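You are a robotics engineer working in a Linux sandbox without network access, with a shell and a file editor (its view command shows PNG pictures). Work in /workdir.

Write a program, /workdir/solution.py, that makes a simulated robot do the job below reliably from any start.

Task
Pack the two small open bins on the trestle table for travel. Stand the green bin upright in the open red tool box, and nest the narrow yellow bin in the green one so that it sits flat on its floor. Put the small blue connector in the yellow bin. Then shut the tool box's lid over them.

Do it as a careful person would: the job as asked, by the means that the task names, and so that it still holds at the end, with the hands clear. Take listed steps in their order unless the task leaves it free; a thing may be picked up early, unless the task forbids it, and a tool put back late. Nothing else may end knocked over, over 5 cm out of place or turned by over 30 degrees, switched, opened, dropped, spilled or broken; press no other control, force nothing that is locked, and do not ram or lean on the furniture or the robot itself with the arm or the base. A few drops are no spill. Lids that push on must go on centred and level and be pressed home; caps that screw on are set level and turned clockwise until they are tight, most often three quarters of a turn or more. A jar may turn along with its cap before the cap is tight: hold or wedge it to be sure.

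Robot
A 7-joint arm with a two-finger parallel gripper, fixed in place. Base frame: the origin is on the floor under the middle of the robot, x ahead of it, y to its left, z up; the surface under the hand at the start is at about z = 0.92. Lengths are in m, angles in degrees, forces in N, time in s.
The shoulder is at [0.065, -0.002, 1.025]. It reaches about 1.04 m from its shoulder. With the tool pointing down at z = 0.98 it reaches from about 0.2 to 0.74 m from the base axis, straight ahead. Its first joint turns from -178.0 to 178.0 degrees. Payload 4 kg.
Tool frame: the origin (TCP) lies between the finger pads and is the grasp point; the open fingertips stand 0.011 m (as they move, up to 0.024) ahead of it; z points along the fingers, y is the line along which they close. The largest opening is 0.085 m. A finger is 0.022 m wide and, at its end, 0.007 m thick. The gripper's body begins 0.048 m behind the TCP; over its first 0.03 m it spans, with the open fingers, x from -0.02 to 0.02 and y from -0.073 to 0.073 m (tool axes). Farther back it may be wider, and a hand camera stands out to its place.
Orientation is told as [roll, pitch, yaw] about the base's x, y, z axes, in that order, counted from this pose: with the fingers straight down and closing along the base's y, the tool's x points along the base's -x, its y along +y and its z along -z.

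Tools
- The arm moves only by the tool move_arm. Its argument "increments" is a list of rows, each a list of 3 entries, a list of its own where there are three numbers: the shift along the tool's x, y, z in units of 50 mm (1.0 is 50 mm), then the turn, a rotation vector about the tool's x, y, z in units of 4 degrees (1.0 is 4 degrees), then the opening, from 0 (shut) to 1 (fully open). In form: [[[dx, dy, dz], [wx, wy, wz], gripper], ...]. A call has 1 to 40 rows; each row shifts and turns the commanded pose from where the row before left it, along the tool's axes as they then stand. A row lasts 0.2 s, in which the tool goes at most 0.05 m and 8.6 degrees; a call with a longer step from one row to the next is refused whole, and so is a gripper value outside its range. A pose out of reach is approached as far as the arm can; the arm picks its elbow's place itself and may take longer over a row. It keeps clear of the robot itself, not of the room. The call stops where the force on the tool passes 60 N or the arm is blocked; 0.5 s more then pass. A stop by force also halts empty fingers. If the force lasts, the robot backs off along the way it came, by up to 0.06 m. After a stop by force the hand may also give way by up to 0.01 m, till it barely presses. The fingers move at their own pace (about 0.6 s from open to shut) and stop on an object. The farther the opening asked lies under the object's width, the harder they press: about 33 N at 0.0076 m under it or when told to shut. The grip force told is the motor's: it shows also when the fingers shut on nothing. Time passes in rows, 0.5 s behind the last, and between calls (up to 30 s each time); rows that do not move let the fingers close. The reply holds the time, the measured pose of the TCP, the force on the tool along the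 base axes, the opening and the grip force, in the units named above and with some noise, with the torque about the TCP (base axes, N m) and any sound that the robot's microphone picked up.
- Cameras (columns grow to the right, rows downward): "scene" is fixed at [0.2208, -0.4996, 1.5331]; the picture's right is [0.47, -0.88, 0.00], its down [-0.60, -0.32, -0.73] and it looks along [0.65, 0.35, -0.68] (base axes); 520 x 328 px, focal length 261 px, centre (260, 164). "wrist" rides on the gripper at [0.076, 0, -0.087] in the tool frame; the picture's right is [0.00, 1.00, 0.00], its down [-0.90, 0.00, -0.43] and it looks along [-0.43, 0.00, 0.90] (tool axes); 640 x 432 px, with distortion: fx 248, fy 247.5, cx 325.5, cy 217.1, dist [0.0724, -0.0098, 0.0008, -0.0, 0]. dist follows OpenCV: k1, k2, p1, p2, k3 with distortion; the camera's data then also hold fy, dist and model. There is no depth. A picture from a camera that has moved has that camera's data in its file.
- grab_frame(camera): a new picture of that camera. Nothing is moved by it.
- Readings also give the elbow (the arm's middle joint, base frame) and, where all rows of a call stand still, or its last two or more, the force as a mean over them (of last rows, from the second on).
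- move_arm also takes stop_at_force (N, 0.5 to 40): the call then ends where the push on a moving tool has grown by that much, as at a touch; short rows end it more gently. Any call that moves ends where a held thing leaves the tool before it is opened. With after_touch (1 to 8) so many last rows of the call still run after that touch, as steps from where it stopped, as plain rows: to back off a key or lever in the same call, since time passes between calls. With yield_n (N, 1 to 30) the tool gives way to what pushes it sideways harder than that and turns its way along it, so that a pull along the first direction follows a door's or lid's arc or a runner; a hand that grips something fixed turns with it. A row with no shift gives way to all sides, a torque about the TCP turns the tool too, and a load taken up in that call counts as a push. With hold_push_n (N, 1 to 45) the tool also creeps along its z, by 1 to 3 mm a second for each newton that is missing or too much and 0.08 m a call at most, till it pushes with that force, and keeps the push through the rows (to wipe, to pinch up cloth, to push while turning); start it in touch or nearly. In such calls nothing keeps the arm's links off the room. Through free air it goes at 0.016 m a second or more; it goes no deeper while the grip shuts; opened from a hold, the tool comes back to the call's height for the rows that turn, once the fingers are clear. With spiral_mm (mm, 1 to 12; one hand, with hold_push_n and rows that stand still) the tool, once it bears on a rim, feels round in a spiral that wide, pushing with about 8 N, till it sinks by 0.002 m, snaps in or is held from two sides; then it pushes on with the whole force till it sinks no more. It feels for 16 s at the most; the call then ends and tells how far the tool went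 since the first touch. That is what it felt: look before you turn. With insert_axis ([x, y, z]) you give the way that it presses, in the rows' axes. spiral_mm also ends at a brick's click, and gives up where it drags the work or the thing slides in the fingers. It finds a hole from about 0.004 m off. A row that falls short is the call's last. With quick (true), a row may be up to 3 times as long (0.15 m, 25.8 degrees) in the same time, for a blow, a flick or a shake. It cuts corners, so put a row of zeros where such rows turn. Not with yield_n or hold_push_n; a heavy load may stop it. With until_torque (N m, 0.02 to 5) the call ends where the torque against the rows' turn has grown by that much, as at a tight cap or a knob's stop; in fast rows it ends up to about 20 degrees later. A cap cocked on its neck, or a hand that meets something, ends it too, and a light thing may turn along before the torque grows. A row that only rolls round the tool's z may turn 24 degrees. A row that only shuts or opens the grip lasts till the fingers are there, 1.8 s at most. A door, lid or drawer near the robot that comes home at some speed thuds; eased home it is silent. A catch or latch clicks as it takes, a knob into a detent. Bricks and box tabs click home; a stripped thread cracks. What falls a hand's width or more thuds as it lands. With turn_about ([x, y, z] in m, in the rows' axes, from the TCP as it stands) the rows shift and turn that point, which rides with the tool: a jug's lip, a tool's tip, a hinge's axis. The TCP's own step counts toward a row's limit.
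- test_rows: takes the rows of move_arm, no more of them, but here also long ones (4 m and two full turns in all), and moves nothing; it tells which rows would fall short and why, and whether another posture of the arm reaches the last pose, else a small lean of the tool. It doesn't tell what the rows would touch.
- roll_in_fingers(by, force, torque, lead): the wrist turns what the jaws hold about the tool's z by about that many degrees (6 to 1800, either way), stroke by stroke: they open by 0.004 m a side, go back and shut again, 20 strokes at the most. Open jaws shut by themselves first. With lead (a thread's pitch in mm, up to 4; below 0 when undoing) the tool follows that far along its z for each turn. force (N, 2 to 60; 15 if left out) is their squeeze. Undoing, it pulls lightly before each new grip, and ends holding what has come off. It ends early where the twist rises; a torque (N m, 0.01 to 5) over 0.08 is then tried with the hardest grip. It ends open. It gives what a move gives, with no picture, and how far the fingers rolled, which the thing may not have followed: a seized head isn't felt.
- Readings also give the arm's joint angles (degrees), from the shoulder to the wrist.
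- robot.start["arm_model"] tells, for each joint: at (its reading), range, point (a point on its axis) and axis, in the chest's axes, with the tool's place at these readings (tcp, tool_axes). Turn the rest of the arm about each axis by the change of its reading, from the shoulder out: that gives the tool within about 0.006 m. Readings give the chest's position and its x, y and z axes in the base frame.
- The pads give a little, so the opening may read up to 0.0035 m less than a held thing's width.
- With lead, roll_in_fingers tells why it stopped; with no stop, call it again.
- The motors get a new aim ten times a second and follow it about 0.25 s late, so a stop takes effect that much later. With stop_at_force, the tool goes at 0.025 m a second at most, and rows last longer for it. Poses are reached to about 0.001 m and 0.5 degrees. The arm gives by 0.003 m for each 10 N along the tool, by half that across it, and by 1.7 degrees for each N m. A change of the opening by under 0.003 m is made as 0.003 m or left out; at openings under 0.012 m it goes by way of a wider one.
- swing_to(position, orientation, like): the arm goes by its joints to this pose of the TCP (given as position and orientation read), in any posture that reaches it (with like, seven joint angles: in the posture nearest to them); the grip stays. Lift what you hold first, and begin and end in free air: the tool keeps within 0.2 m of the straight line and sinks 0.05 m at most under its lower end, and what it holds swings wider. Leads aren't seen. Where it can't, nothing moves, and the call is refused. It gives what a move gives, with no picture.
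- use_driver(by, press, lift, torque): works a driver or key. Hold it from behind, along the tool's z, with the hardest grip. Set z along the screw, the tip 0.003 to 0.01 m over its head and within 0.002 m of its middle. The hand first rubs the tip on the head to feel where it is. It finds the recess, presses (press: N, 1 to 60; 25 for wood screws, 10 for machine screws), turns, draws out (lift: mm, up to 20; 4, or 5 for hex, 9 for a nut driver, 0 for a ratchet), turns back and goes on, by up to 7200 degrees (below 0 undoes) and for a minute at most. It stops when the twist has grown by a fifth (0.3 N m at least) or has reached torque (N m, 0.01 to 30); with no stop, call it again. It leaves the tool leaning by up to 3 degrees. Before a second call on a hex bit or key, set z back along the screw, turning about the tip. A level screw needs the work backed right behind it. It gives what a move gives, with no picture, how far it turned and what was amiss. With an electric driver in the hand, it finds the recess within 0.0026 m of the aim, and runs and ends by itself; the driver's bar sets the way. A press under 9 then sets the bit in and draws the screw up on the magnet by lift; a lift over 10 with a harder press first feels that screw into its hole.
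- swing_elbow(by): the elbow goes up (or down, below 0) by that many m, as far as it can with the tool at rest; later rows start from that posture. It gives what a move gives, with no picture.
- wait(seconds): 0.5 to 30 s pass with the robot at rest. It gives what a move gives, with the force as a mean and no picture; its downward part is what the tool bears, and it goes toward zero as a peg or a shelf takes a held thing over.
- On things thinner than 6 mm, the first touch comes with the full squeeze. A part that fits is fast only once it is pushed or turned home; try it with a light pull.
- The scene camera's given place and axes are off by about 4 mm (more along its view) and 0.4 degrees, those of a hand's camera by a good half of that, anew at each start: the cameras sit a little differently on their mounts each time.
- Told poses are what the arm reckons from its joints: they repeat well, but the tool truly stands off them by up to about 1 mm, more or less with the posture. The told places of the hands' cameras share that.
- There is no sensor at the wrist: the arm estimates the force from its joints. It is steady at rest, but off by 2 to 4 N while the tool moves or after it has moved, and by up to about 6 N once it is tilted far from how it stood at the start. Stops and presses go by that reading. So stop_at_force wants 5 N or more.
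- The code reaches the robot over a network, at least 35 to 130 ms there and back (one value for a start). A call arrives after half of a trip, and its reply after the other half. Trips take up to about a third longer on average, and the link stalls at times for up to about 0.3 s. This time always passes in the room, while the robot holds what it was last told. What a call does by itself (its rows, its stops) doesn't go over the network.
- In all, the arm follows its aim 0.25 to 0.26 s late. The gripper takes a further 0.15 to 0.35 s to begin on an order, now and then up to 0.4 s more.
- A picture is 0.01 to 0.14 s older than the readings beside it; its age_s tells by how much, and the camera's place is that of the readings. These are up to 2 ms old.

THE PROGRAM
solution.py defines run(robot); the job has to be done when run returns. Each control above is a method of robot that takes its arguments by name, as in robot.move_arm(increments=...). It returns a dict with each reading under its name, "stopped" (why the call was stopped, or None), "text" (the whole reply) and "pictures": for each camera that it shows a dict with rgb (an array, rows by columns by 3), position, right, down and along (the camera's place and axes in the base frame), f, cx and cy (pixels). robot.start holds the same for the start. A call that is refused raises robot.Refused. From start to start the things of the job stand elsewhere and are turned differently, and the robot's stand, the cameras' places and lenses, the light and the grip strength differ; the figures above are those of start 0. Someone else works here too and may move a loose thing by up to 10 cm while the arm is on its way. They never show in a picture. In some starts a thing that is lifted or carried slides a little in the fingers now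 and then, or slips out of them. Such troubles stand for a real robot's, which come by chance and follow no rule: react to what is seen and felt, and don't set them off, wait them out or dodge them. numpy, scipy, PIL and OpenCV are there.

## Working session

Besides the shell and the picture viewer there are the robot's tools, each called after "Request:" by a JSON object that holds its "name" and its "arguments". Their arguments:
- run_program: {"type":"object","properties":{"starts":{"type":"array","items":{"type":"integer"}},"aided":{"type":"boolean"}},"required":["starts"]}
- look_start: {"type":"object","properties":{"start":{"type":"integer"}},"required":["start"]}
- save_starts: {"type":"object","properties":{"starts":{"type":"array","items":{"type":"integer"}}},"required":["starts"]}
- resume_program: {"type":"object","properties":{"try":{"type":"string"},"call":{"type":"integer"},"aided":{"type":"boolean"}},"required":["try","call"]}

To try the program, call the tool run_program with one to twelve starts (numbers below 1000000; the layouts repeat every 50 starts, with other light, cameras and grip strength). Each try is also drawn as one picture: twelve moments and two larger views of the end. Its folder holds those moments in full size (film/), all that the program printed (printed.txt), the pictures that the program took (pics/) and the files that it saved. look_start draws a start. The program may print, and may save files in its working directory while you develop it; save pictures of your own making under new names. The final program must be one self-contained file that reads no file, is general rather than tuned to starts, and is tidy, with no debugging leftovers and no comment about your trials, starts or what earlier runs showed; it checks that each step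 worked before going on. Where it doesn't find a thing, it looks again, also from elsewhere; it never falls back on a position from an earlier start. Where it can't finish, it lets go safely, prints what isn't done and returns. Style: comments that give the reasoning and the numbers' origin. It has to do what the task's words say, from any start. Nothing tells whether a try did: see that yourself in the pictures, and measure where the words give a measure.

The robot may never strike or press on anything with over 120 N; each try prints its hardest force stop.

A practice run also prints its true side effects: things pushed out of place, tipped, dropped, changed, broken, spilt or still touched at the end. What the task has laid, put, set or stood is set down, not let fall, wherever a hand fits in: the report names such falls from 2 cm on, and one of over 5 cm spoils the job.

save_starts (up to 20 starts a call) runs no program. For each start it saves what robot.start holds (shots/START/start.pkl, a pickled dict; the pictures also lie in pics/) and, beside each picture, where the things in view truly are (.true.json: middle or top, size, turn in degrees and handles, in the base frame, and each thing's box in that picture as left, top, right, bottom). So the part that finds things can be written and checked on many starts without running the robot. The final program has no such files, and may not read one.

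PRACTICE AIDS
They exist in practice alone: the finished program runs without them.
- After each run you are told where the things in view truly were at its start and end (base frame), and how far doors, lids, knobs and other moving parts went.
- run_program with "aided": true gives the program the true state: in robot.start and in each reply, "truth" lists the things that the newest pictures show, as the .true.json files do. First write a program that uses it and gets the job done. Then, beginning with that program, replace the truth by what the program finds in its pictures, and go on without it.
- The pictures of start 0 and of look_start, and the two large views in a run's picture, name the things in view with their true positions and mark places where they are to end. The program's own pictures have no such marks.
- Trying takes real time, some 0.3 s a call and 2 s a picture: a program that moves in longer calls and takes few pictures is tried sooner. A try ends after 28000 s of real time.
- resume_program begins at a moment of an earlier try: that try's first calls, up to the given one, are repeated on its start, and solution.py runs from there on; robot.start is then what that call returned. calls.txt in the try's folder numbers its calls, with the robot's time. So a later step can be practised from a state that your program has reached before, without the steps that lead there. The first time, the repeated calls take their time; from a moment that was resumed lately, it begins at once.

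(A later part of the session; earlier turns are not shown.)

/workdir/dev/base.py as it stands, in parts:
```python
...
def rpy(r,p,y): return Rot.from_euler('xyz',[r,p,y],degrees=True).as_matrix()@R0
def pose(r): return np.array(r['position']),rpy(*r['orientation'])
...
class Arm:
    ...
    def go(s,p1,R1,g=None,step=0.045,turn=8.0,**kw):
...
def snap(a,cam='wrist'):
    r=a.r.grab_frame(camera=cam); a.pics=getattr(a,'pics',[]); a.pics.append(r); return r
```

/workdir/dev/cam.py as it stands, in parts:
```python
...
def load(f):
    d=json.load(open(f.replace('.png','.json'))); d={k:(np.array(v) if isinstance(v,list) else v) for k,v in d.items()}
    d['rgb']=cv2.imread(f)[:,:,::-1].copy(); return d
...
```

View /workdir/dev/c.png

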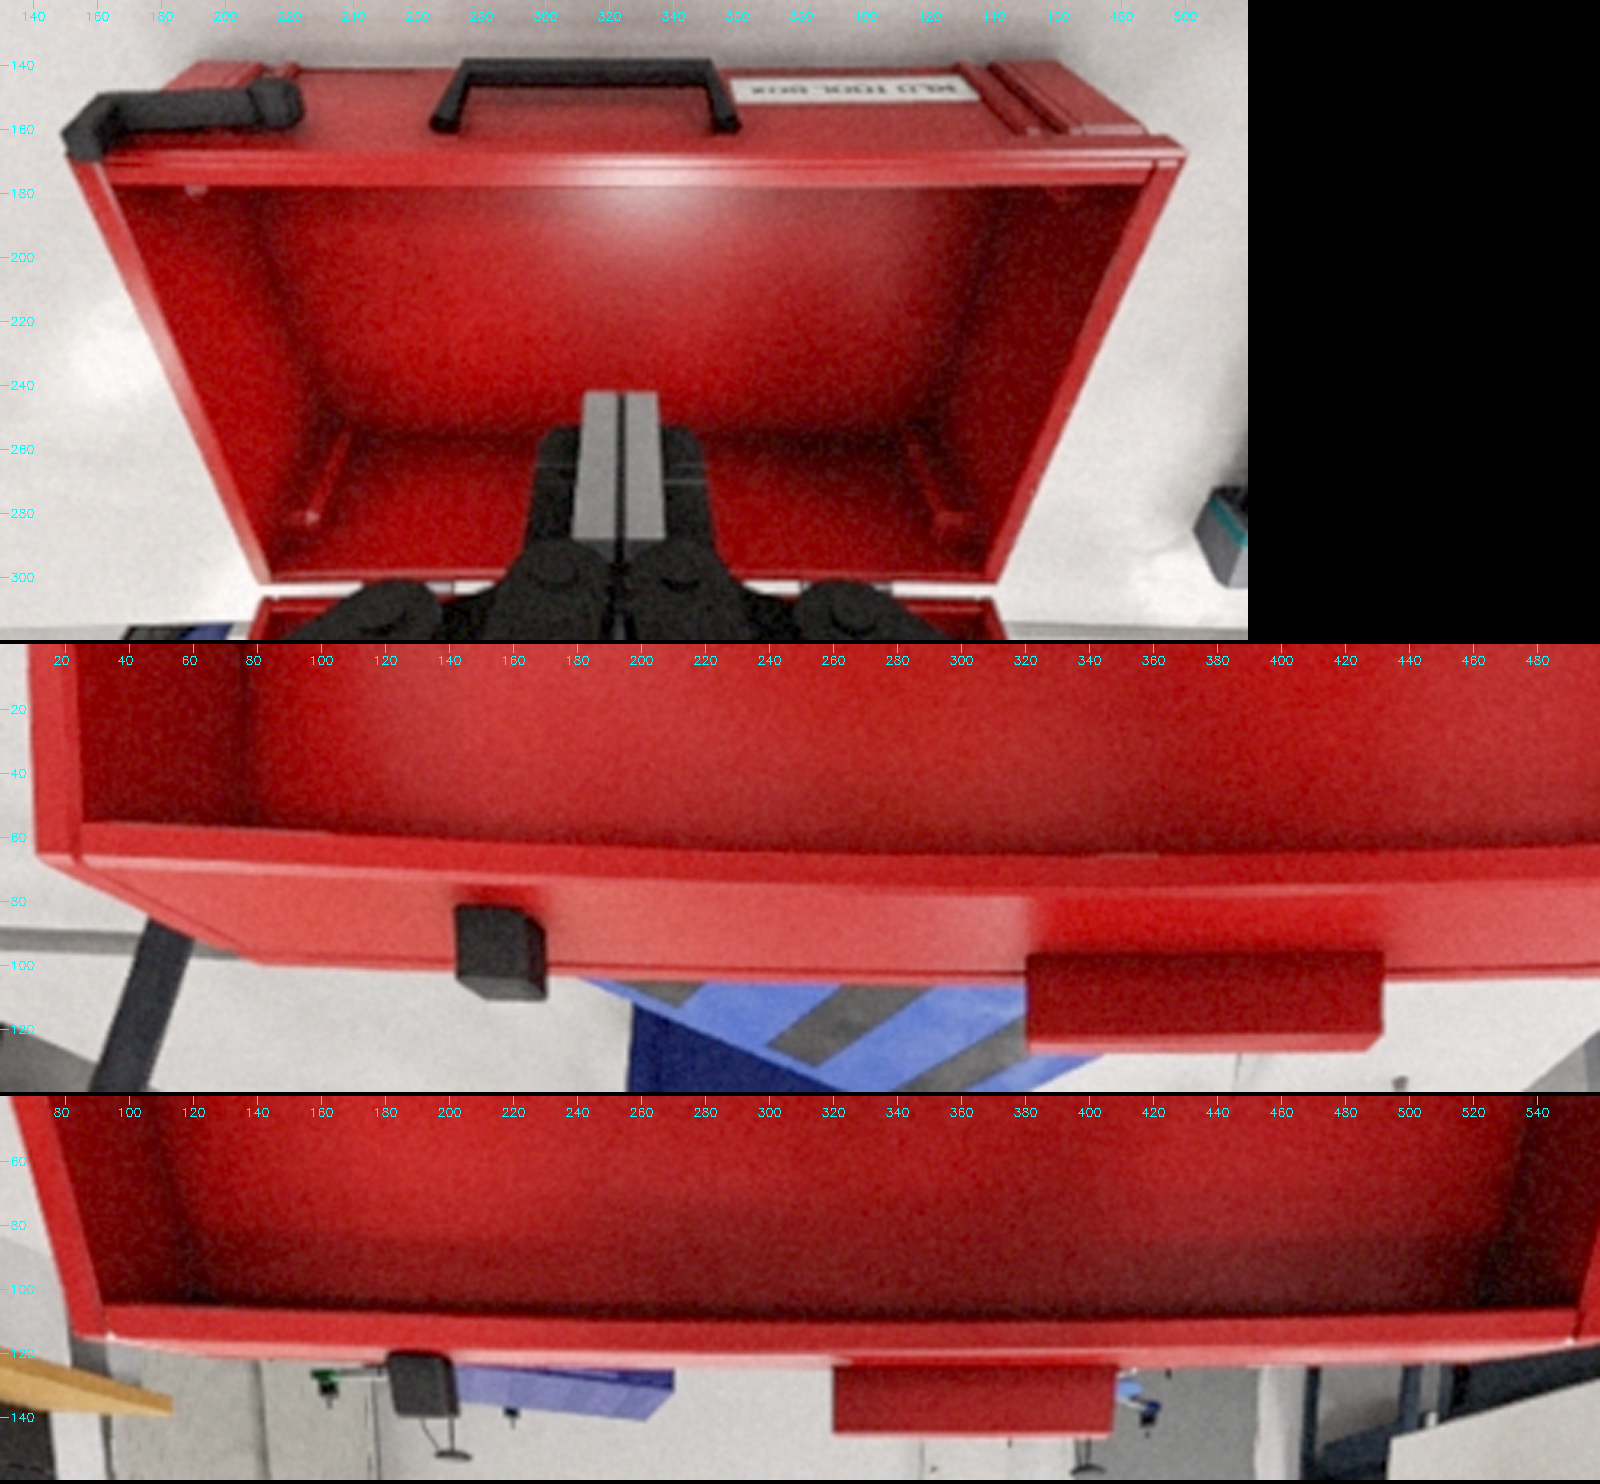

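```bash
cd /workdir; cat > dev/geo.py <<'E'
import numpy as np, cv2, json, pickle, itertools
from scipy.spatial import ConvexHull
from scipy.spatial.transform import Rotation as Rot
def frame(R=np.eye(3),p=(0,0,0)):
    T=np.eye(4);T[:3,:3]=R;T[:3,3]=p;return T
def twist(v): return frame(Rot.from_rotvec(v[3:]).as_matrix(),v[:3])
def app(T,P): return P@T[:3,:3].T+T[:3,3]
inv=np.linalg.inv
def flat(x,y,z,yaw): return frame(Rot.from_euler('z',yaw,degrees=True).as_matrix(),(x,y,z))
def block(x0,x1,y0,y1,z0,z1): return np.array(list(itertools.product((x0,x1),(y0,y1),(z0,z1))))*1e-3
def prism(x0,x1,yz): return np.array([(x,y,z) for x in(x0,x1) for y,z in yz])*1e-3
class Shape:
    def __init__(s,solids,step=0.003):
        s.solids=solids; s.planes=[]; idx=[]; off=0
        for V in solids:
            eq=ConvexHull(V).equations; eq=eq[np.unique(np.round(eq,5),axis=0,return_index=True)[1]]
            s.planes.append(eq); on=np.abs(V@eq[:,:3].T+eq[:,3])<1e-6
            for i,j in itertools.combinations(range(len(V)),2):
                if (on[i]&on[j]).sum()>=2:
                    n=int(np.linalg.norm(V[i]-V[j])/step)
                    idx+=[(off+i,off+j,(k+1)/(n+1)) for k in range(n)]
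            off+=len(V)
        idx=np.array(idx); s.i,s.j,s.t=idx[:,0].astype(int),idx[:,1].astype(int),idx[:,2:3]
        s.pts=s.points(solids); V=np.vstack(solids); d=V[s.j]-V[s.i]; s.dirs=d/np.linalg.norm(d,axis=1)[:,None]
    def points(s,solids):
        V=np.vstack(solids); return V[s.i]*(1-s.t)+V[s.j]*s.t
    def cast(s,o,D):
        best=np.full(len(D),np.inf); nrm=np.zeros((len(D),3))
        for eq in s.planes:
            den=D@eq[:,:3].T; den[np.abs(den)<1e-12]=1e-12
            t=-(eq[:,:3]@o+eq[:,3])/den
            tin=np.where(den<0,t,-np.inf); k=tin.argmax(1); a=tin.max(1); b=np.where(den>0,t,np.inf).min(1)
            h=(a<b)&(a>0)&(a<best); best[h]=a[h]; nrm[h]=eq[k[h],:3]
        return best,nrm
class View:
    def __init__(s,d):
        s.d=d; s.rgb=d['rgb'].astype(np.float32)
        u,_,vt=np.linalg.svd(np.array([d['right'],d['down'],d['along']]).T)
        s.told=frame(u@vt,d['position'])
    def px(s,Q):
        d=s.d; z=np.maximum(Q[:,2],1e-3); x=Q[:,0]/z;y=Q[:,1]/z; k1,k2,p1,p2,k3=d.get('dist',[0]*5); r=np.minimum(x*x+y*y,4)
        g=1+r*(k1+r*(k2+r*k3))
        return np.stack([d['f']*(x*g+2*p1*x*y+p2*(r+2*x*x))+d['cx'],d.get('fy',d['f'])*(y*g+p1*(r+2*y*y)+2*p2*x*y)+d['cy']],1)
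def hand(w):
    h=w*500; jz=-77.5+np.sqrt(57.5**2-(h-5.7)**2); a=0.8*(1-w/0.085)
    dy,dz=30.6+31.5*np.cos(a)+3.7*np.sin(a),-83.5+31.5*np.sin(a)-3.7*np.cos(a)
    def ring(y,z,r): return [(y+r*np.cos(t),z+r*np.sin(t)) for t in np.arange(6)*np.pi/3]
    def hull(x,P):
        P=np.array(P); return prism(-x,x,P[ConvexHull(P).vertices])
    one=[block(-11,11,h,h+7.5,jz+7,jz+44.5),
         hull(11,[(h+7,jz+37),(h+14,jz+35),(h+15,jz+8),(h+7,jz)]),
         hull(13.5,ring(h+7.5,jz,7)+ring(h+25.5,jz-6.5,6)),
         hull(19.5,ring(h+7.5,jz,7)+ring(13.2,-77.5,7)),
         hull(11,ring(h+25.5,jz-6.5,7)+ring(dy,dz,8)),
         hull(11,ring(30.6,-83.5,8)+ring(dy,dz,8))]
    return one+[V*[1,-1,1] for V in one]+[block(-30,30,-38,38,-140,-66)]
def binshape(L,W,H,li,lt,ly,wi,wo,tb,tf,hf,bead):
    s=[block(-wo,wo,-W,W,0,3),block(-wo,wo,W-tb,W,0,H),block(-wo,wo,-W+bead,-W+tf,0,hf-3),block(-L,L,-W,-W+tf,hf-3,hf)]
    for g in(1,-1):
        s+=[block(g*li,g*L,ly,W,H-lt,H),prism(g*wi,g*wo,[(-W,0),(W,0),(W,H),(ly,H),(-W,hf-2)])]
    s.append(block(wo,L,ly+3,W-3,2,H-lt))
    return s
def match(view,cam,shape,T,reach,block_=None):
    """cam: camera pose; returns indices, found px, normals, kind"""
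    C=inv(cam)@T; o=inv(C)[:3,3]; P=shape.pts; Q=app(C,P); uv=view.px(Q)
    tg=view.px(app(C,P+shape.dirs*1e-4))-uv; ln=np.linalg.norm(tg,axis=1); tg/=ln[:,None]+1e-12
    n=np.stack([-tg[:,1],tg[:,0]],1)
    H,W=view.rgb.shape[:2]; m=reach+4
    ok=(Q[:,2]>0.02)&(uv[:,0]>m)&(uv[:,0]<W-m)&(uv[:,1]>m)&(uv[:,1]<H-m)&(np.hypot(Q[:,0],Q[:,1])<2*Q[:,2])
    D=P-o; ok&=shape.cast(o,D)[0]>1-3e-4/np.linalg.norm(D,axis=1)
    if block_ is not None: ok&=~block_[np.clip(uv[:,1].astype(int),0,H-1),np.clip(uv[:,0].astype(int),0,W-1)]
    side=np.cross(D,shape.dirs); side/=np.linalg.norm(side,axis=1)[:,None]+1e-12
    side*=np.sign(((view.px(app(C,P+side*1e-4))-uv)*n).sum(1))[:,None]*(np.linalg.norm(D,axis=1)/view.d['f'])[:,None]
    (ta,na),(tb,nb)=shape.cast(o,D+side*1.0),shape.cast(o,D-side*1.0)
    ha,hb=np.isfinite(ta),np.isfinite(tb)
    topa=ha&(na[:,2]>.95)&(np.abs(ta-1)<.03); topb=hb&(nb[:,2]>.95)&(np.abs(tb-1)<.03)
    sil=ha!=hb; lit=ha&hb&(topa!=topb)
    sign=np.where(sil,np.where(ha,-1,1),np.where(topa,-1,1))   # +n points away from the body / top face
    k=np.flatnonzero(ok&(sil|lit)); n=n[k]*sign[k,None]; uv=uv[k]; tg=tg[k]; sil=sil[k]
    ts=np.arange(-reach-1,reach+1.01,0.5)
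    prof=0
    for a in(-2,-1,0,1,2):
        g=(uv[:,None]+ts[None,:,None]*n[:,None]+a*tg[:,None]).astype(np.float32)
        prof=prof+cv2.remap(view.rgb,g[...,0],g[...,1],cv2.INTER_LINEAR)/5
    d=prof[:,3:]-prof[:,:-3]; tm=(ts[3:]+ts[:-3])/2
    st=np.where(sil[:,None],np.linalg.norm(d,axis=2),np.maximum(-d.sum(2)/1.73,0))
    b=np.clip((st*np.exp(-.5*(tm/reach)**2)).argmax(1),1,len(tm)-2); r=np.arange(len(k))
    y0,y1,y2=st[r,b-1],st[r,b],st[r,b+1]; good=(y1>8)&(y1>=y0)&(y1>=y2)
    off=tm[b]+0.5*0.5*(y0-y2)/np.minimum(y0-2*y1+y2,-1e-6)
    return k[good],(uv+off[:,None]*n)[good],n[good],sil[good]
def draw(view,cam,solids,T,im,s=1,col=(255,0,255),shape=None):
    sh=shape or Shape(solids,0.001); C=inv(cam)@T; o=inv(C)[:3,3]; D=sh.pts-o
    ok=(sh.cast(o,D)[0]>1-3e-4/np.linalg.norm(D,axis=1))&(app(C,sh.pts)[:,2]>0.01)
    for u,v in view.px(app(C,sh.pts[ok])):
        if abs(u)<3000 and abs(v)<3000: cv2.circle(im,(int((u+.5)*s),int((v+.5)*s)),0 if s<2 else 1,col,-1)
def handmask(view,camtool,w,grow=5):
    m=np.zeros(view.rgb.shape[:2],np.uint8)
    for V in hand(w):
        Q=app(inv(camtool),Shape([V],0.004).pts); Q=Q[(Q[:,2]>0.005)&(np.hypot(Q[:,0],Q[:,1])<2*Q[:,2])]
        if len(Q)>2: cv2.fillConvexPoly(m,cv2.convexHull(view.px(Q).astype(np.int32)),1)
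    return cv2.dilate(m,np.ones((2*grow+1,)*2,np.uint8))>0
a_=np.array([-0.4305,0,0.9026]); CAMTOOL=frame(np.array([[0,1,0],np.cross(a_,[0,1,0]),a_]).T,(0.076,0,-0.087))
E
cat > dev/t2.py <<'E'
from geo import *
from scipy.optimize import least_squares
import sys
PP=pickle.load(open('/workdir/runs/004_start0/pics.pkl','rb')); views=[View(r['pictures']['wrist']) for r in PP]
hm=handmask(views[0],CAMTOOL,0.0)
names='L W H li lt ly wi wo tb tf hf bead'.split()
g0=np.array([98,75,80,86,3,-45,92,95,3,3,44,0.2]); y0=np.array([83,35,55,71,3,-21,77,80,3,3,30,0.2])
def boxshape(L,W,H,t,lo,lh): 
    return [block(-L+lo,L-lo,-W+lo,W-lo,0,7)]+[b for g in(1,-1) for b in(block(-L+lo,L-lo,g*(W-t),g*(W-lo),0,H-lh),block(g*(L-t),g*(L-lo),-W+lo,W-lo,0,H-lh),block(-L,L,g*(W-t),g*W,H-lh,H),block(g*(L-t),g*L,-W,W,H-lh,H))]
b0=np.array([160,100,87,7,2,8.])
bodies=[(binshape,g0,flat(.41,.103,.92,-176),range(0,9)),(binshape,y0,flat(.459,-.128,.92,145),range(9,19)),(boxshape,b0,flat(.73,-.05,.92,-90),[19,20,21])]
# params: mount 6, per body pose 6 + dims, per view jitter 6
sizes=[6]+[6+len(b[1]) for b in bodies]+[6*len(views)]; x=np.zeros(sum(sizes)); x[2]=-0.005
sg=np.concatenate([[.004]*3+[.005]*3]+[np.r_[[.0005,.0005,.0002,1e-4,1e-4,.01],np.full(len(b[1]),3.)] for b in bodies]+[([.0005]*3+[.001]*3)*len(views)])
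sg[6+6:6+9]=0.3; sg[24+6:24+9]=0.3
def un(x):
    p=np.split(x,np.cumsum(sizes)[:-1]); return p[0],p[1:-1],p[-1].reshape(-1,6)
for reach in(10,6,4,3,2,2):
    m,bp,jit=un(x); obs=[]
    for bi,(fn,d0,T,vs) in enumerate(bodies):
        sh=Shape(fn(*(d0+bp[bi][6:])))
        for v in vs:
            obs.append((bi,v,sh,match(views[v],views[v].told@twist(m)@twist(jit[v]),sh,T@twist(bp[bi][:6]),reach,hm)))
    def res(x):
        m,bp,jit=un(x); out=[]; P={}
        for bi,v,sh,(k,uv,n,sil) in obs:
            fn,d0,T,_=bodies[bi]
            if bi not in P: P[bi]=app(T@twist(bp[bi][:6]),sh.points(fn(*(d0+bp[bi][6:]))))
            out.append(((views[v].px(app(inv(views[v].told@twist(m)@twist(jit[v])),P[bi][k]))-uv)*n).sum(1))
        return np.concatenate(out)
    for it in range(3):
        r=res(x); J=np.stack([(res(x+np.eye(len(x))[i]*sg[i]*1e-3)-r)/1e-3 for i in range(len(x))],1)
        w=1/(1+(r/(reach/4))**2)/4
        x=x+sg*np.linalg.solve(J.T@(J*w[:,None])+np.eye(len(x)),-J.T@(w*r)-x/sg)
    print(reach,len(r),np.median(np.abs(r)))
np.set_printoptions(suppress=True,linewidth=150)
m,bp,jit=un(x); print('mount',np.round(m[:3]*1000,2),np.round(np.degrees(m[3:]),2))
for bi,b in enumerate(bodies): print(np.round(bp[bi][:3]*1000,1),np.round(np.degrees(bp[bi][5]),2),dict(zip(names if bi<2 else 'L W H t lo lh'.split(),np.round(b[1]+bp[bi][6:],1).tolist())))
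print('jit',np.round(jit[:22,:3].std(0)*1000,2),np.round(np.degrees(jit[:22,3:].std(0)),3))
pickle.dump((m,jit),open('mount0.pkl','wb'))
ims=[]
for bi,v in((0,7),(0,2),(1,9),(2,19)):
    im=cv2.resize((255*(views[v].rgb/255)**.7)[:,:,::-1].astype(np.uint8),None,fx=1.5,fy=1.5,interpolation=cv2.INTER_CUBIC); fn,d0,T,_=bodies[bi]
    draw(views[v],views[v].told@twist(m)@twist(jit[v]),fn(*(d0+bp[bi][6:])),T@twist(bp[bi][:6]),im,1.5)
    draw(views[v],CAMTOOL@twist(m),hand(0.),np.eye(4),im,1.5,(0,255,255)); ims.append(im)
cv2.imwrite('c.png',np.vstack([np.hstack(ims[:2]),np.hstack(ims[2:])]))
E
cd dev; time python3 t2.py
```

```text
10 6695 0.5590564778410125
6 6845 0.3509688903686084
4 6880 0.24974552593439087
3 6632 0.19381016701155168
2 6385 0.15851627716378947
2 6168 0.15301130968353988
mount [ 0.61 -1.11 -4.93] [-0.15  0.03 -0.05]
[-0.3 -0.9 -0. ] 0.02 {'L': 98.0, 'W': 75.0, 'H': 80.0, 'li': 84.0, 'lt': 3.7, 'ly': -44.7, 'wi': 94.3, 'wo': 94.4, 'tb': 0.0, 'tf': 0.0, 'hf': 43.1, 'bead': -0.2}
[ 0.3 -0.5 -0. ] -0.4 {'L': 83.1, 'W': 34.3, 'H': 55.1, 'li': 69.2, 'lt': 4.3, 'ly': -21.7, 'wi': 77.3, 'wo': 80.5, 'tb': 3.0, 'tf': 0.0, 'hf': 27.3, 'bead': 0.1}
[-0.7 -0.   0. ] 0.02 {'L': 161.8, 'W': 101.8, 'H': 86.8, 't': 8.4, 'lo': 0.4, 'lh': 8.0}
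jit [0.3  0.28 0.26] [0.013 0.018 0.018]
real	0m19.887s
user	0m20.502s
sys	0m1.493s
```

View /workdir/dev/c.png

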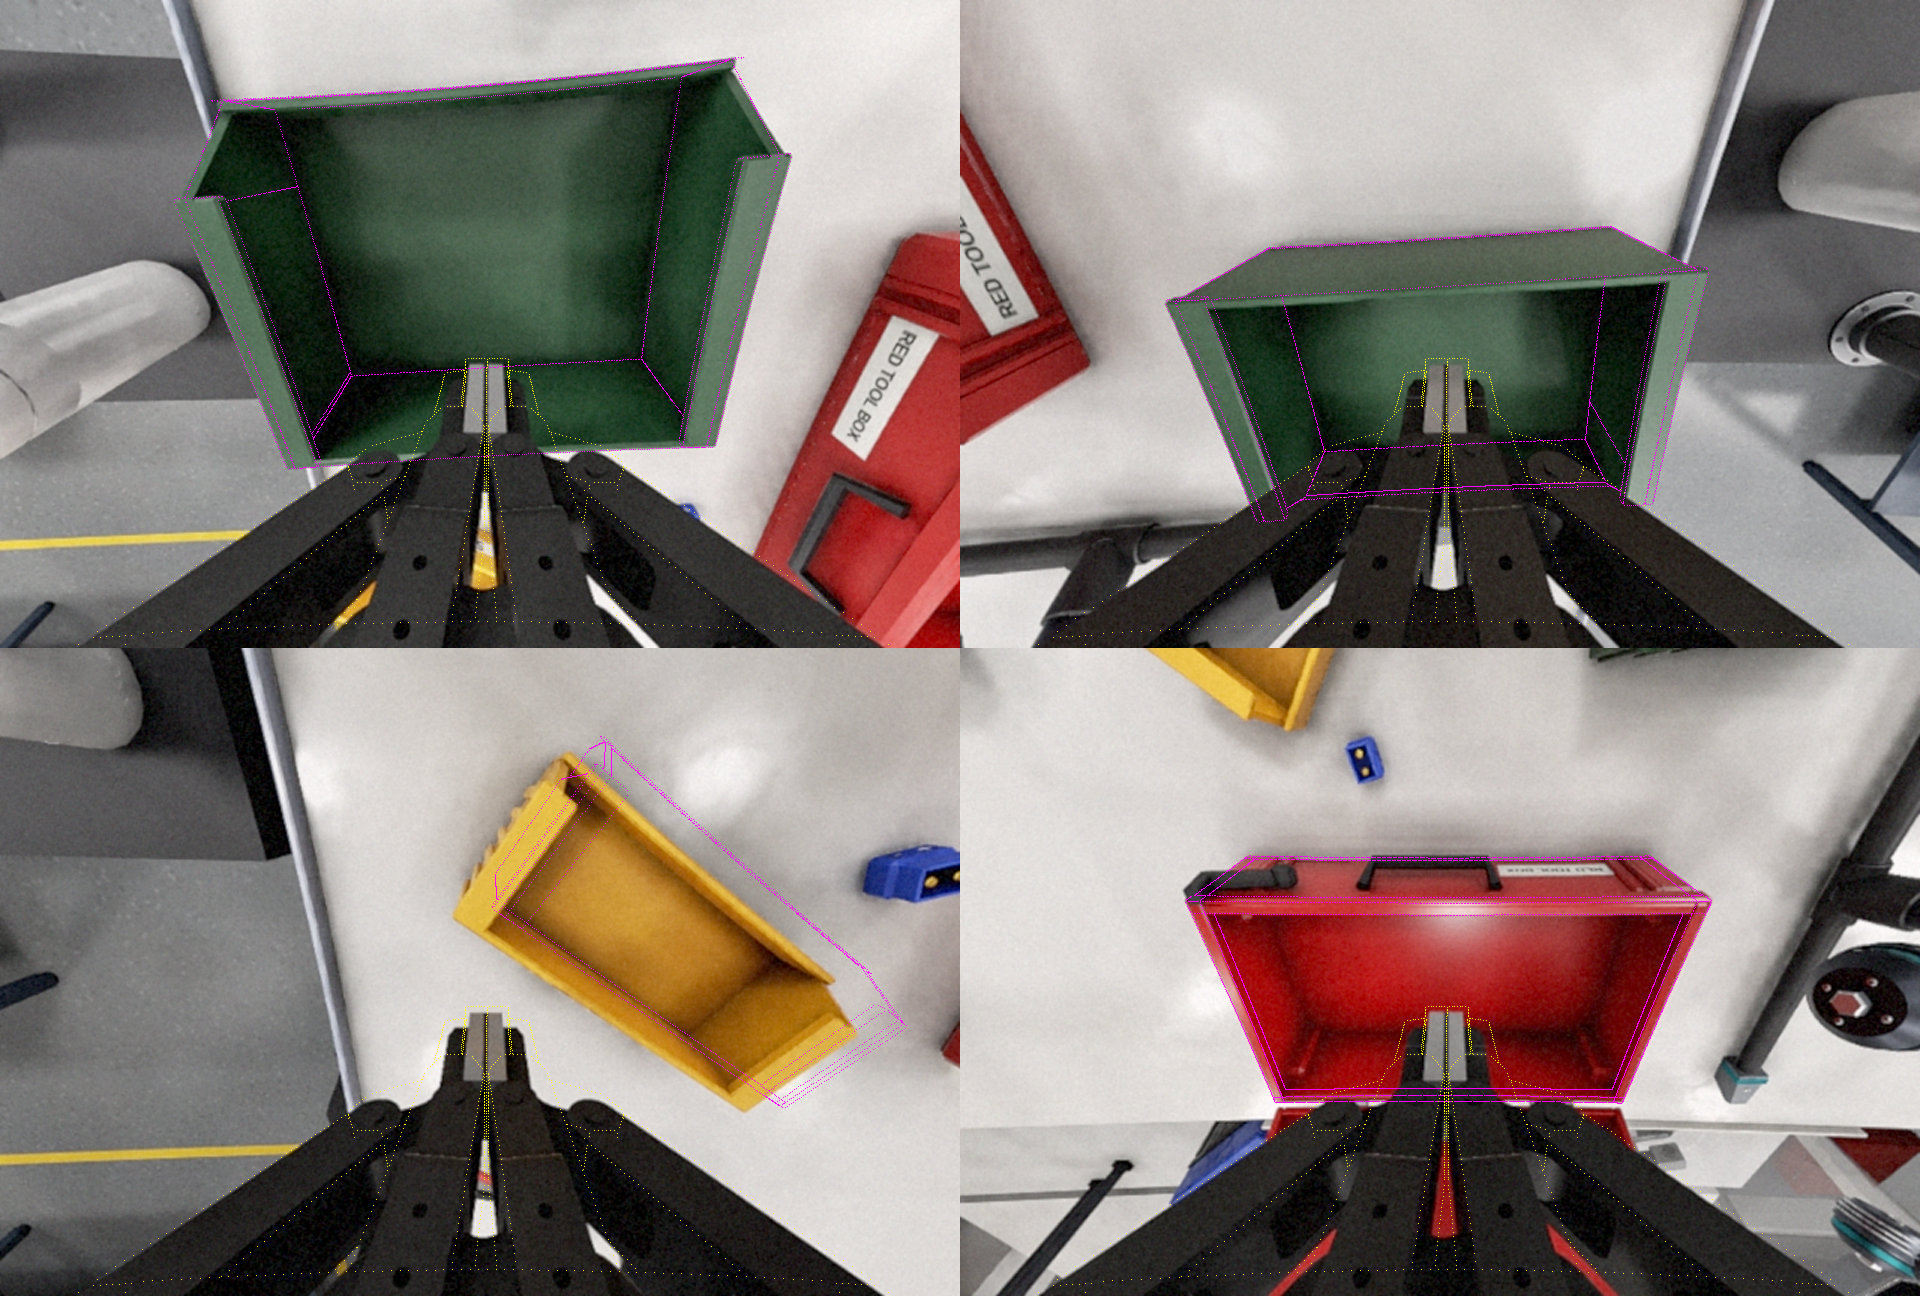

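```bash
cd /workdir/dev; cat > t3.py <<'E'
from geo import *
np.set_printoptions(suppress=True,linewidth=200)
PP=pickle.load(open('/workdir/runs/004_start0/pics.pkl','rb')); views=[View(r['pictures']['wrist']) for r in PP]
m,jit=pickle.load(open('mount0.pkl','rb'))
G=flat(.41,.103,.92,-176)@twist(np.array([-.0003,-.0009,0,0,0,0.0003])); Y=flat(.459,-.128,.92,145)@twist(np.array([.0003,-.0005,0,0,0,np.radians(-.4)]))
def prof(v,T,axis,a0,a1,b0,b1,z):
    A=np.arange(a0,a1,0.1); B=np.linspace(b0,b1,30); aa,bb=np.meshgrid(A,B)
    P=np.stack([aa,bb,aa*0+z] if axis==0 else [bb,aa,aa*0+z],-1).reshape(-1,3)*1e-3
    C=inv(views[v].told@twist(m)@twist(jit[v]))@T; uv=views[v].px(app(C,P)).astype(np.float32).reshape(30,-1,2)
    if uv[...,1].min()<0 or uv[...,0].min()<0 or uv[...,0].max()>639: return
    im=cv2.remap(views[v].rgb,uv[...,0],uv[...,1],cv2.INTER_CUBIC).mean(0)
    from scipy.ndimage import gaussian_filter1d as gf
    d=gf(im,2,axis=0,order=1); s=np.linalg.norm(d,axis=1)
    pk=[i for i in range(1,len(s)-1) if s[i]>s[i-1] and s[i]>s[i+1] and s[i]>0.9]
    print(v,'cam',np.round(inv(C)[:3,3]*1000),[(round(float(A[i]),1),round(float(d[i].sum()*10))) for i in pk])
print('green ledges')
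for v in range(9):
    prof(v,G,0,75,105,10,50,80); prof(v,G,0,-105,-75,10,50,80)
print('green back')
for v in range(9): prof(v,G,1,62,85,30,70,80)
print('green front')
for v in range(9): prof(v,G,1,-85,-62,-70,-30,43)
print('yellow ledges')
for v in range(10,19):
    prof(v,Y,0,60,90,-10,25,55); prof(v,Y,0,-90,-60,-10,25,55)
print('yellow back')
for v in range(10,19): prof(v,Y,1,25,45,-20,40,55)
print('yellow front')
for v in range(10,19): prof(v,Y,1,-45,-25,-20,40,28)
B=flat(.73,-.05,.92,-90)@twist(np.array([-.0007,0,0,0,0,0]))
print('box')
for v in (19,20,21):
    prof(v,B,1,-112,-80,60,110,87);prof(v,B,1,80,112,90,120,87); prof(v,B,0,140,170,0,60,87); prof(v,B,0,-170,-140,0,60,87)
E
python3 t3.py
```

```text
green ledges
0 cam [ 19.  11. 230.] [(-97.8, -43), (-84.0, -35)]
1 cam [ 21.  66. 210.] [(-104.8, 20), (-98.1, -288), (-84.3, -110)]
2 cam [  9. 122. 210.] [(83.8, 72), (85.5, 199), (97.9, 98)]
2 cam [  9. 122. 210.] [(-97.9, -345), (-96.4, 18), (-85.8, 75), (-83.9, -172), (-81.3, -26)]
3 cam [  6.  71. 212.] [(83.1, 136), (84.8, 218), (97.0, -107)]
3 cam [  6.  71. 212.] [(-99.2, 17), (-97.9, -410), (-96.6, 20), (-85.9, -16), (-84.0, -156), (-81.3, -33)]
4 cam [-20.  61. 210.] [(83.5, 77), (85.5, 86), (97.9, -22)]
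5 cam [-39.   7. 210.] [(83.2, 46), (85.2, 41), (90.8, -26), (91.7, -20)]
6 cam [-37. -19. 211.] [(83.7, 48), (85.7, 48), (88.4, -21), (97.8, 41)]
6 cam [-37. -19. 211.] [(-98.0, -588), (-97.2, 60), (-85.3, -89), (-83.9, -91), (-82.6, -40)]
7 cam [ -5. -56. 211.] [(83.9, 95), (85.7, 86), (97.5, 62)]
7 cam [ -5. -56. 211.] [(-98.0, -373), (-96.6, 16), (-85.7, -36), (-84.0, -103), (-81.7, -40)]
8 cam [  1.   4. 211.] [(84.0, 143), (85.7, 64), (97.2, 22), (98.3, -152)]
8 cam [  1.   4. 211.] [(-98.0, -395), (-96.8, 20), (-85.7, -75), (-83.9, -130), (-81.5, -37)]
green back
2 cam [  9. 122. 210.] [(71.2, 168), (73.8, -117), (75.1, 29)]
3 cam [  6.  71. 212.] [(71.0, 266), (72.1, 127), (74.1, -234), (75.0, 587)]
4 cam [-20.  61. 210.] [(67.4, 28), (69.3, 29), (70.9, 137), (72.1, 94), (74.0, -171), (74.9, 517), (76.0, -23)]
5 cam [-39.   7. 210.] [(70.8, 197), (72.4, -88), (74.8, 363)]
6 cam [-37. -19. 211.] [(70.9, 46), (72.8, -20), (74.7, 98)]
7 cam [ -5. -56. 211.] [(71.0, 66), (73.9, -37)]
8 cam [  1.   4. 211.] [(70.9, 176), (72.6, -108), (74.9, 395)]
green front
0 cam [ 19.  11. 230.] [(-75.2, -263), (-72.6, -39), (-71.2, -65)]
1 cam [ 21.  66. 210.] [(-83.9, 61), (-74.8, -171), (-70.9, -72)]
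2 cam [  9. 122. 210.] [(-83.9, -17)]
3 cam [  6.  71. 212.] [(-84.2, 45), (-83.4, 43), (-82.2, 36), (-78.2, 18), (-75.3, -123), (-71.3, -71)]
4 cam [-20.  61. 210.] [(-84.7, 54), (-75.2, -186), (-71.2, -76)]
5 cam [-39.   7. 210.] [(-80.2, 18), (-75.1, -333), (-73.8, 17), (-72.7, -53), (-71.1, -91)]
7 cam [ -5. -56. 211.] [(-76.8, -19), (-75.1, -487), (-74.1, 90), (-72.2, -125), (-71.1, -64), (-68.2, 36)]
yellow ledges
10 cam [ 65.  18. 171.] [(67.3, -19), (68.3, -19), (69.1, 268), (70.4, 239), (83.4, -34), (85.5, 24)]
11 cam [ 43.  28. 170.] [(62.1, -15), (63.0, -14), (63.8, -13), (66.1, 37), (67.7, 41), (69.2, 220), (70.5, 136), (83.2, 52)]
12 cam [  6.  67. 172.] [(61.1, 14), (67.1, 89), (69.2, 109), (70.8, 88), (83.1, 60)]
13 cam [ 14. 113. 169.] [(61.0, 14), (66.8, 17), (68.6, 61), (70.2, 56), (72.4, -25), (75.1, -102)]
14 cam [ 58. 123. 171.] [(60.3, 49), (67.1, -39), (76.6, 52), (79.7, 27), (82.5, 56)]
14 cam [ 58. 123. 171.] [(-82.7, 76), (-70.7, -36), (-68.4, -130), (-64.2, -106)]
15 cam [ 90. 108. 171.] [(60.6, -14), (69.1, 208), (83.5, -20), (84.2, 40)]
15 cam [ 90. 108. 171.] []
16 cam [118.  67. 171.] [(65.6, -15), (68.0, -17), (69.4, 194), (82.0, 17), (83.2, -72), (84.5, -116), (88.5, -22), (89.4, 15)]
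16 cam [118.  67. 171.] []
17 cam [ -9. -34. 170.] [(-83.1, -143), (-70.4, 14), (-69.2, -148), (-68.1, 22), (-67.1, -162)]
18 cam [-96.  -3. 152.] [(-88.9, -33), (-87.9, -28), (-87.1, -23), (-85.9, 21), (-83.7, 102), (-82.1, 138), (-69.1, -275), (-66.1, 17)]
yellow back
10 cam [ 65.  18. 171.] [(25.5, -26), (26.5, 186), (28.2, 53), (30.2, 15), (31.4, 121), (33.5, -120), (34.3, -53), (36.3, 16), (38.1, 22), (42.7, 26), (44.6, 16)]
12 cam [  6.  67. 172.] [(29.7, -20), (30.7, 158), (33.4, -105), (34.7, -19), (41.9, -16), (42.8, -19), (44.6, -58)]
13 cam [ 14. 113. 169.] [(31.4, 174), (33.6, -89), (35.3, -35)]
14 cam [ 58. 123. 171.] [(31.2, 96), (33.5, -48), (35.5, -25)]
15 cam [ 90. 108. 171.] [(44.5, 17)]
16 cam [118.  67. 171.] [(31.2, 65), (33.5, -89), (34.8, 48), (42.7, -16), (44.5, -48)]
yellow front
12 cam [  6.  67. 172.] [(-40.7, -18), (-40.0, -18), (-37.7, 20), (-35.5, -77), (-34.6, 15), (-33.7, -209)]
13 cam [ 14. 113. 169.] [(-37.6, -56), (-33.5, -153)]
14 cam [ 58. 123. 171.] []
15 cam [ 90. 108. 171.] [(-33.9, -19)]
16 cam [118.  67. 171.] [(-37.8, -22), (-35.5, -64), (-33.7, -148)]
18 cam [-96.  -3. 152.] [(-37.3, -2), (-36.6, 88), (-34.4, -60), (-33.1, -151), (-29.9, -33), (-28.1, -22), (-25.5, 24)]
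box
19 cam [  -1. -203.  305.] [(-108.8, 11), (-103.9, 31), (-101.6, -17), (-100.2, 18), (-98.4, -18), (-93.3, -75)]
19 cam [  -1. -203.  305.] [(91.3, 31), (96.8, -39), (99.1, -8), (101.2, 4), (105.4, -19)]
19 cam [  -1. -203.  305.] [(154.0, 49), (161.4, 163)]
19 cam [  -1. -203.  305.] [(-161.6, -190), (-154.3, -49)]
20 cam [  -2. -115.  259.] [(92.8, 58), (97.0, -71), (100.9, 107), (102.4, 126), (106.1, -60), (107.9, -101), (109.5, -80), (111.4, -23)]
20 cam [  -2. -115.  259.] [(155.0, 171), (160.0, -12), (161.7, 111)]
20 cam [  -2. -115.  259.] [(-161.5, -250), (-154.9, -55), (-153.1, -37)]
21 cam [ 79. -49. 250.] [(-110.3, -77), (-101.7, -197), (-100.6, 44), (-99.5, -46), (-98.5, 54), (-93.5, -161)]
21 cam [ 79. -49. 250.] []
```

```bash
cd /workdir; cat dev/base.py > solution.py; cat >> solution.py <<'E'
def show(n,L): print(n,L['position'],L['orientation'],L['stopped'],'F',L['force'],'w',L['grip_width'],L['grasp_force'],'q',L['joint angles'],L['elbow'],L['time'])
def camtool(a):
    w=snap(a)['pictures']['wrist']; p,R=pose(a.last); print('   cam in tool',np.round(R.T@(w['position']-p)*1000,1),np.round(R.T@w['along'],4),np.round(R.T@w['right'],4),w['position'])
def run(robot):
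    a=Arm(robot)
    T={t['name'] if t['name']!='parts bin' else ('g' if t['size'][2]>.07 else 'y'):t for t in robot.start['truth']}
    show('start',robot.start)
    try:
        a.last=robot.swing_to(position=[0.42,0,1.15],orientation=[0,0,90],like=[0,5,0,85,0,90,-90]); show('swing',a.last); print(a.last['text'])
    except robot.Refused as e: print('refused',e)
    a.go([0.45,-0.05,1.15],rpy(0,0,90),0); camtool(a)
    for k in range(3):
        a.last=robot.move_arm(increments=[[[0,0,0],[0,0,0],0]]); show('zero',a.last)
    camtool(a)
    for k in range(3): a.go([0.45,-0.05,1.15],rpy(0,0,90),0)
    camtool(a)
    for k in range(4):
        a.last=robot.move_arm(increments=[[[0.02,0,0],[0,0,0.05],0]]); show('1mm',a.last)
    for k in range(4):
        a.last=robot.move_arm(increments=[[[0,(-1)**k,0],[0,0,0],0]]); show('50mm',a.last)
    camtool(a)
    a.go([0.40,-0.35,1.2],rpy(0,0,120)); snap(a,'scene')
    a.go([0.40,-0.30,1.25],rpy(0,0,30),1); snap(a,'scene')
    a.go([0.40,0.05,1.1],rpy(0,0,90),0)
    g=[t for t in snap(a)['truth'] if t['name']=='parts bin' and t['size'][2]>.07][0]; print(g)
    c=np.array(g['centre']); yw=g['yaw']; ex=np.array([np.cos(np.radians(yw)),np.sin(np.radians(yw)),0]); ey=np.cross([0,0,1],ex)
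    R=rpy(0,0,yw+90)
    if (yw+90)%360>200: R=rpy(0,0,yw-90)
    for s in(1,-1):
      for off in (0.080,):
        P=c+s*ex*off+ey*0.01
        a.go([P[0],P[1],1.04],R)
        g=[t for t in snap(a)['truth'] if t['name']=='parts bin' and t['size'][2]>.07][0]; print(g['centre'],g['yaw'])
        a.go([P[0],P[1],1.012],R,step=0.004,stop_at_force=5); print(a.last['text'][:300])
        a.go([P[0],P[1],1.04],R)
    pickle.dump(a.pics,open('pics.pkl','wb'))
E
```

```text
(no output)
```

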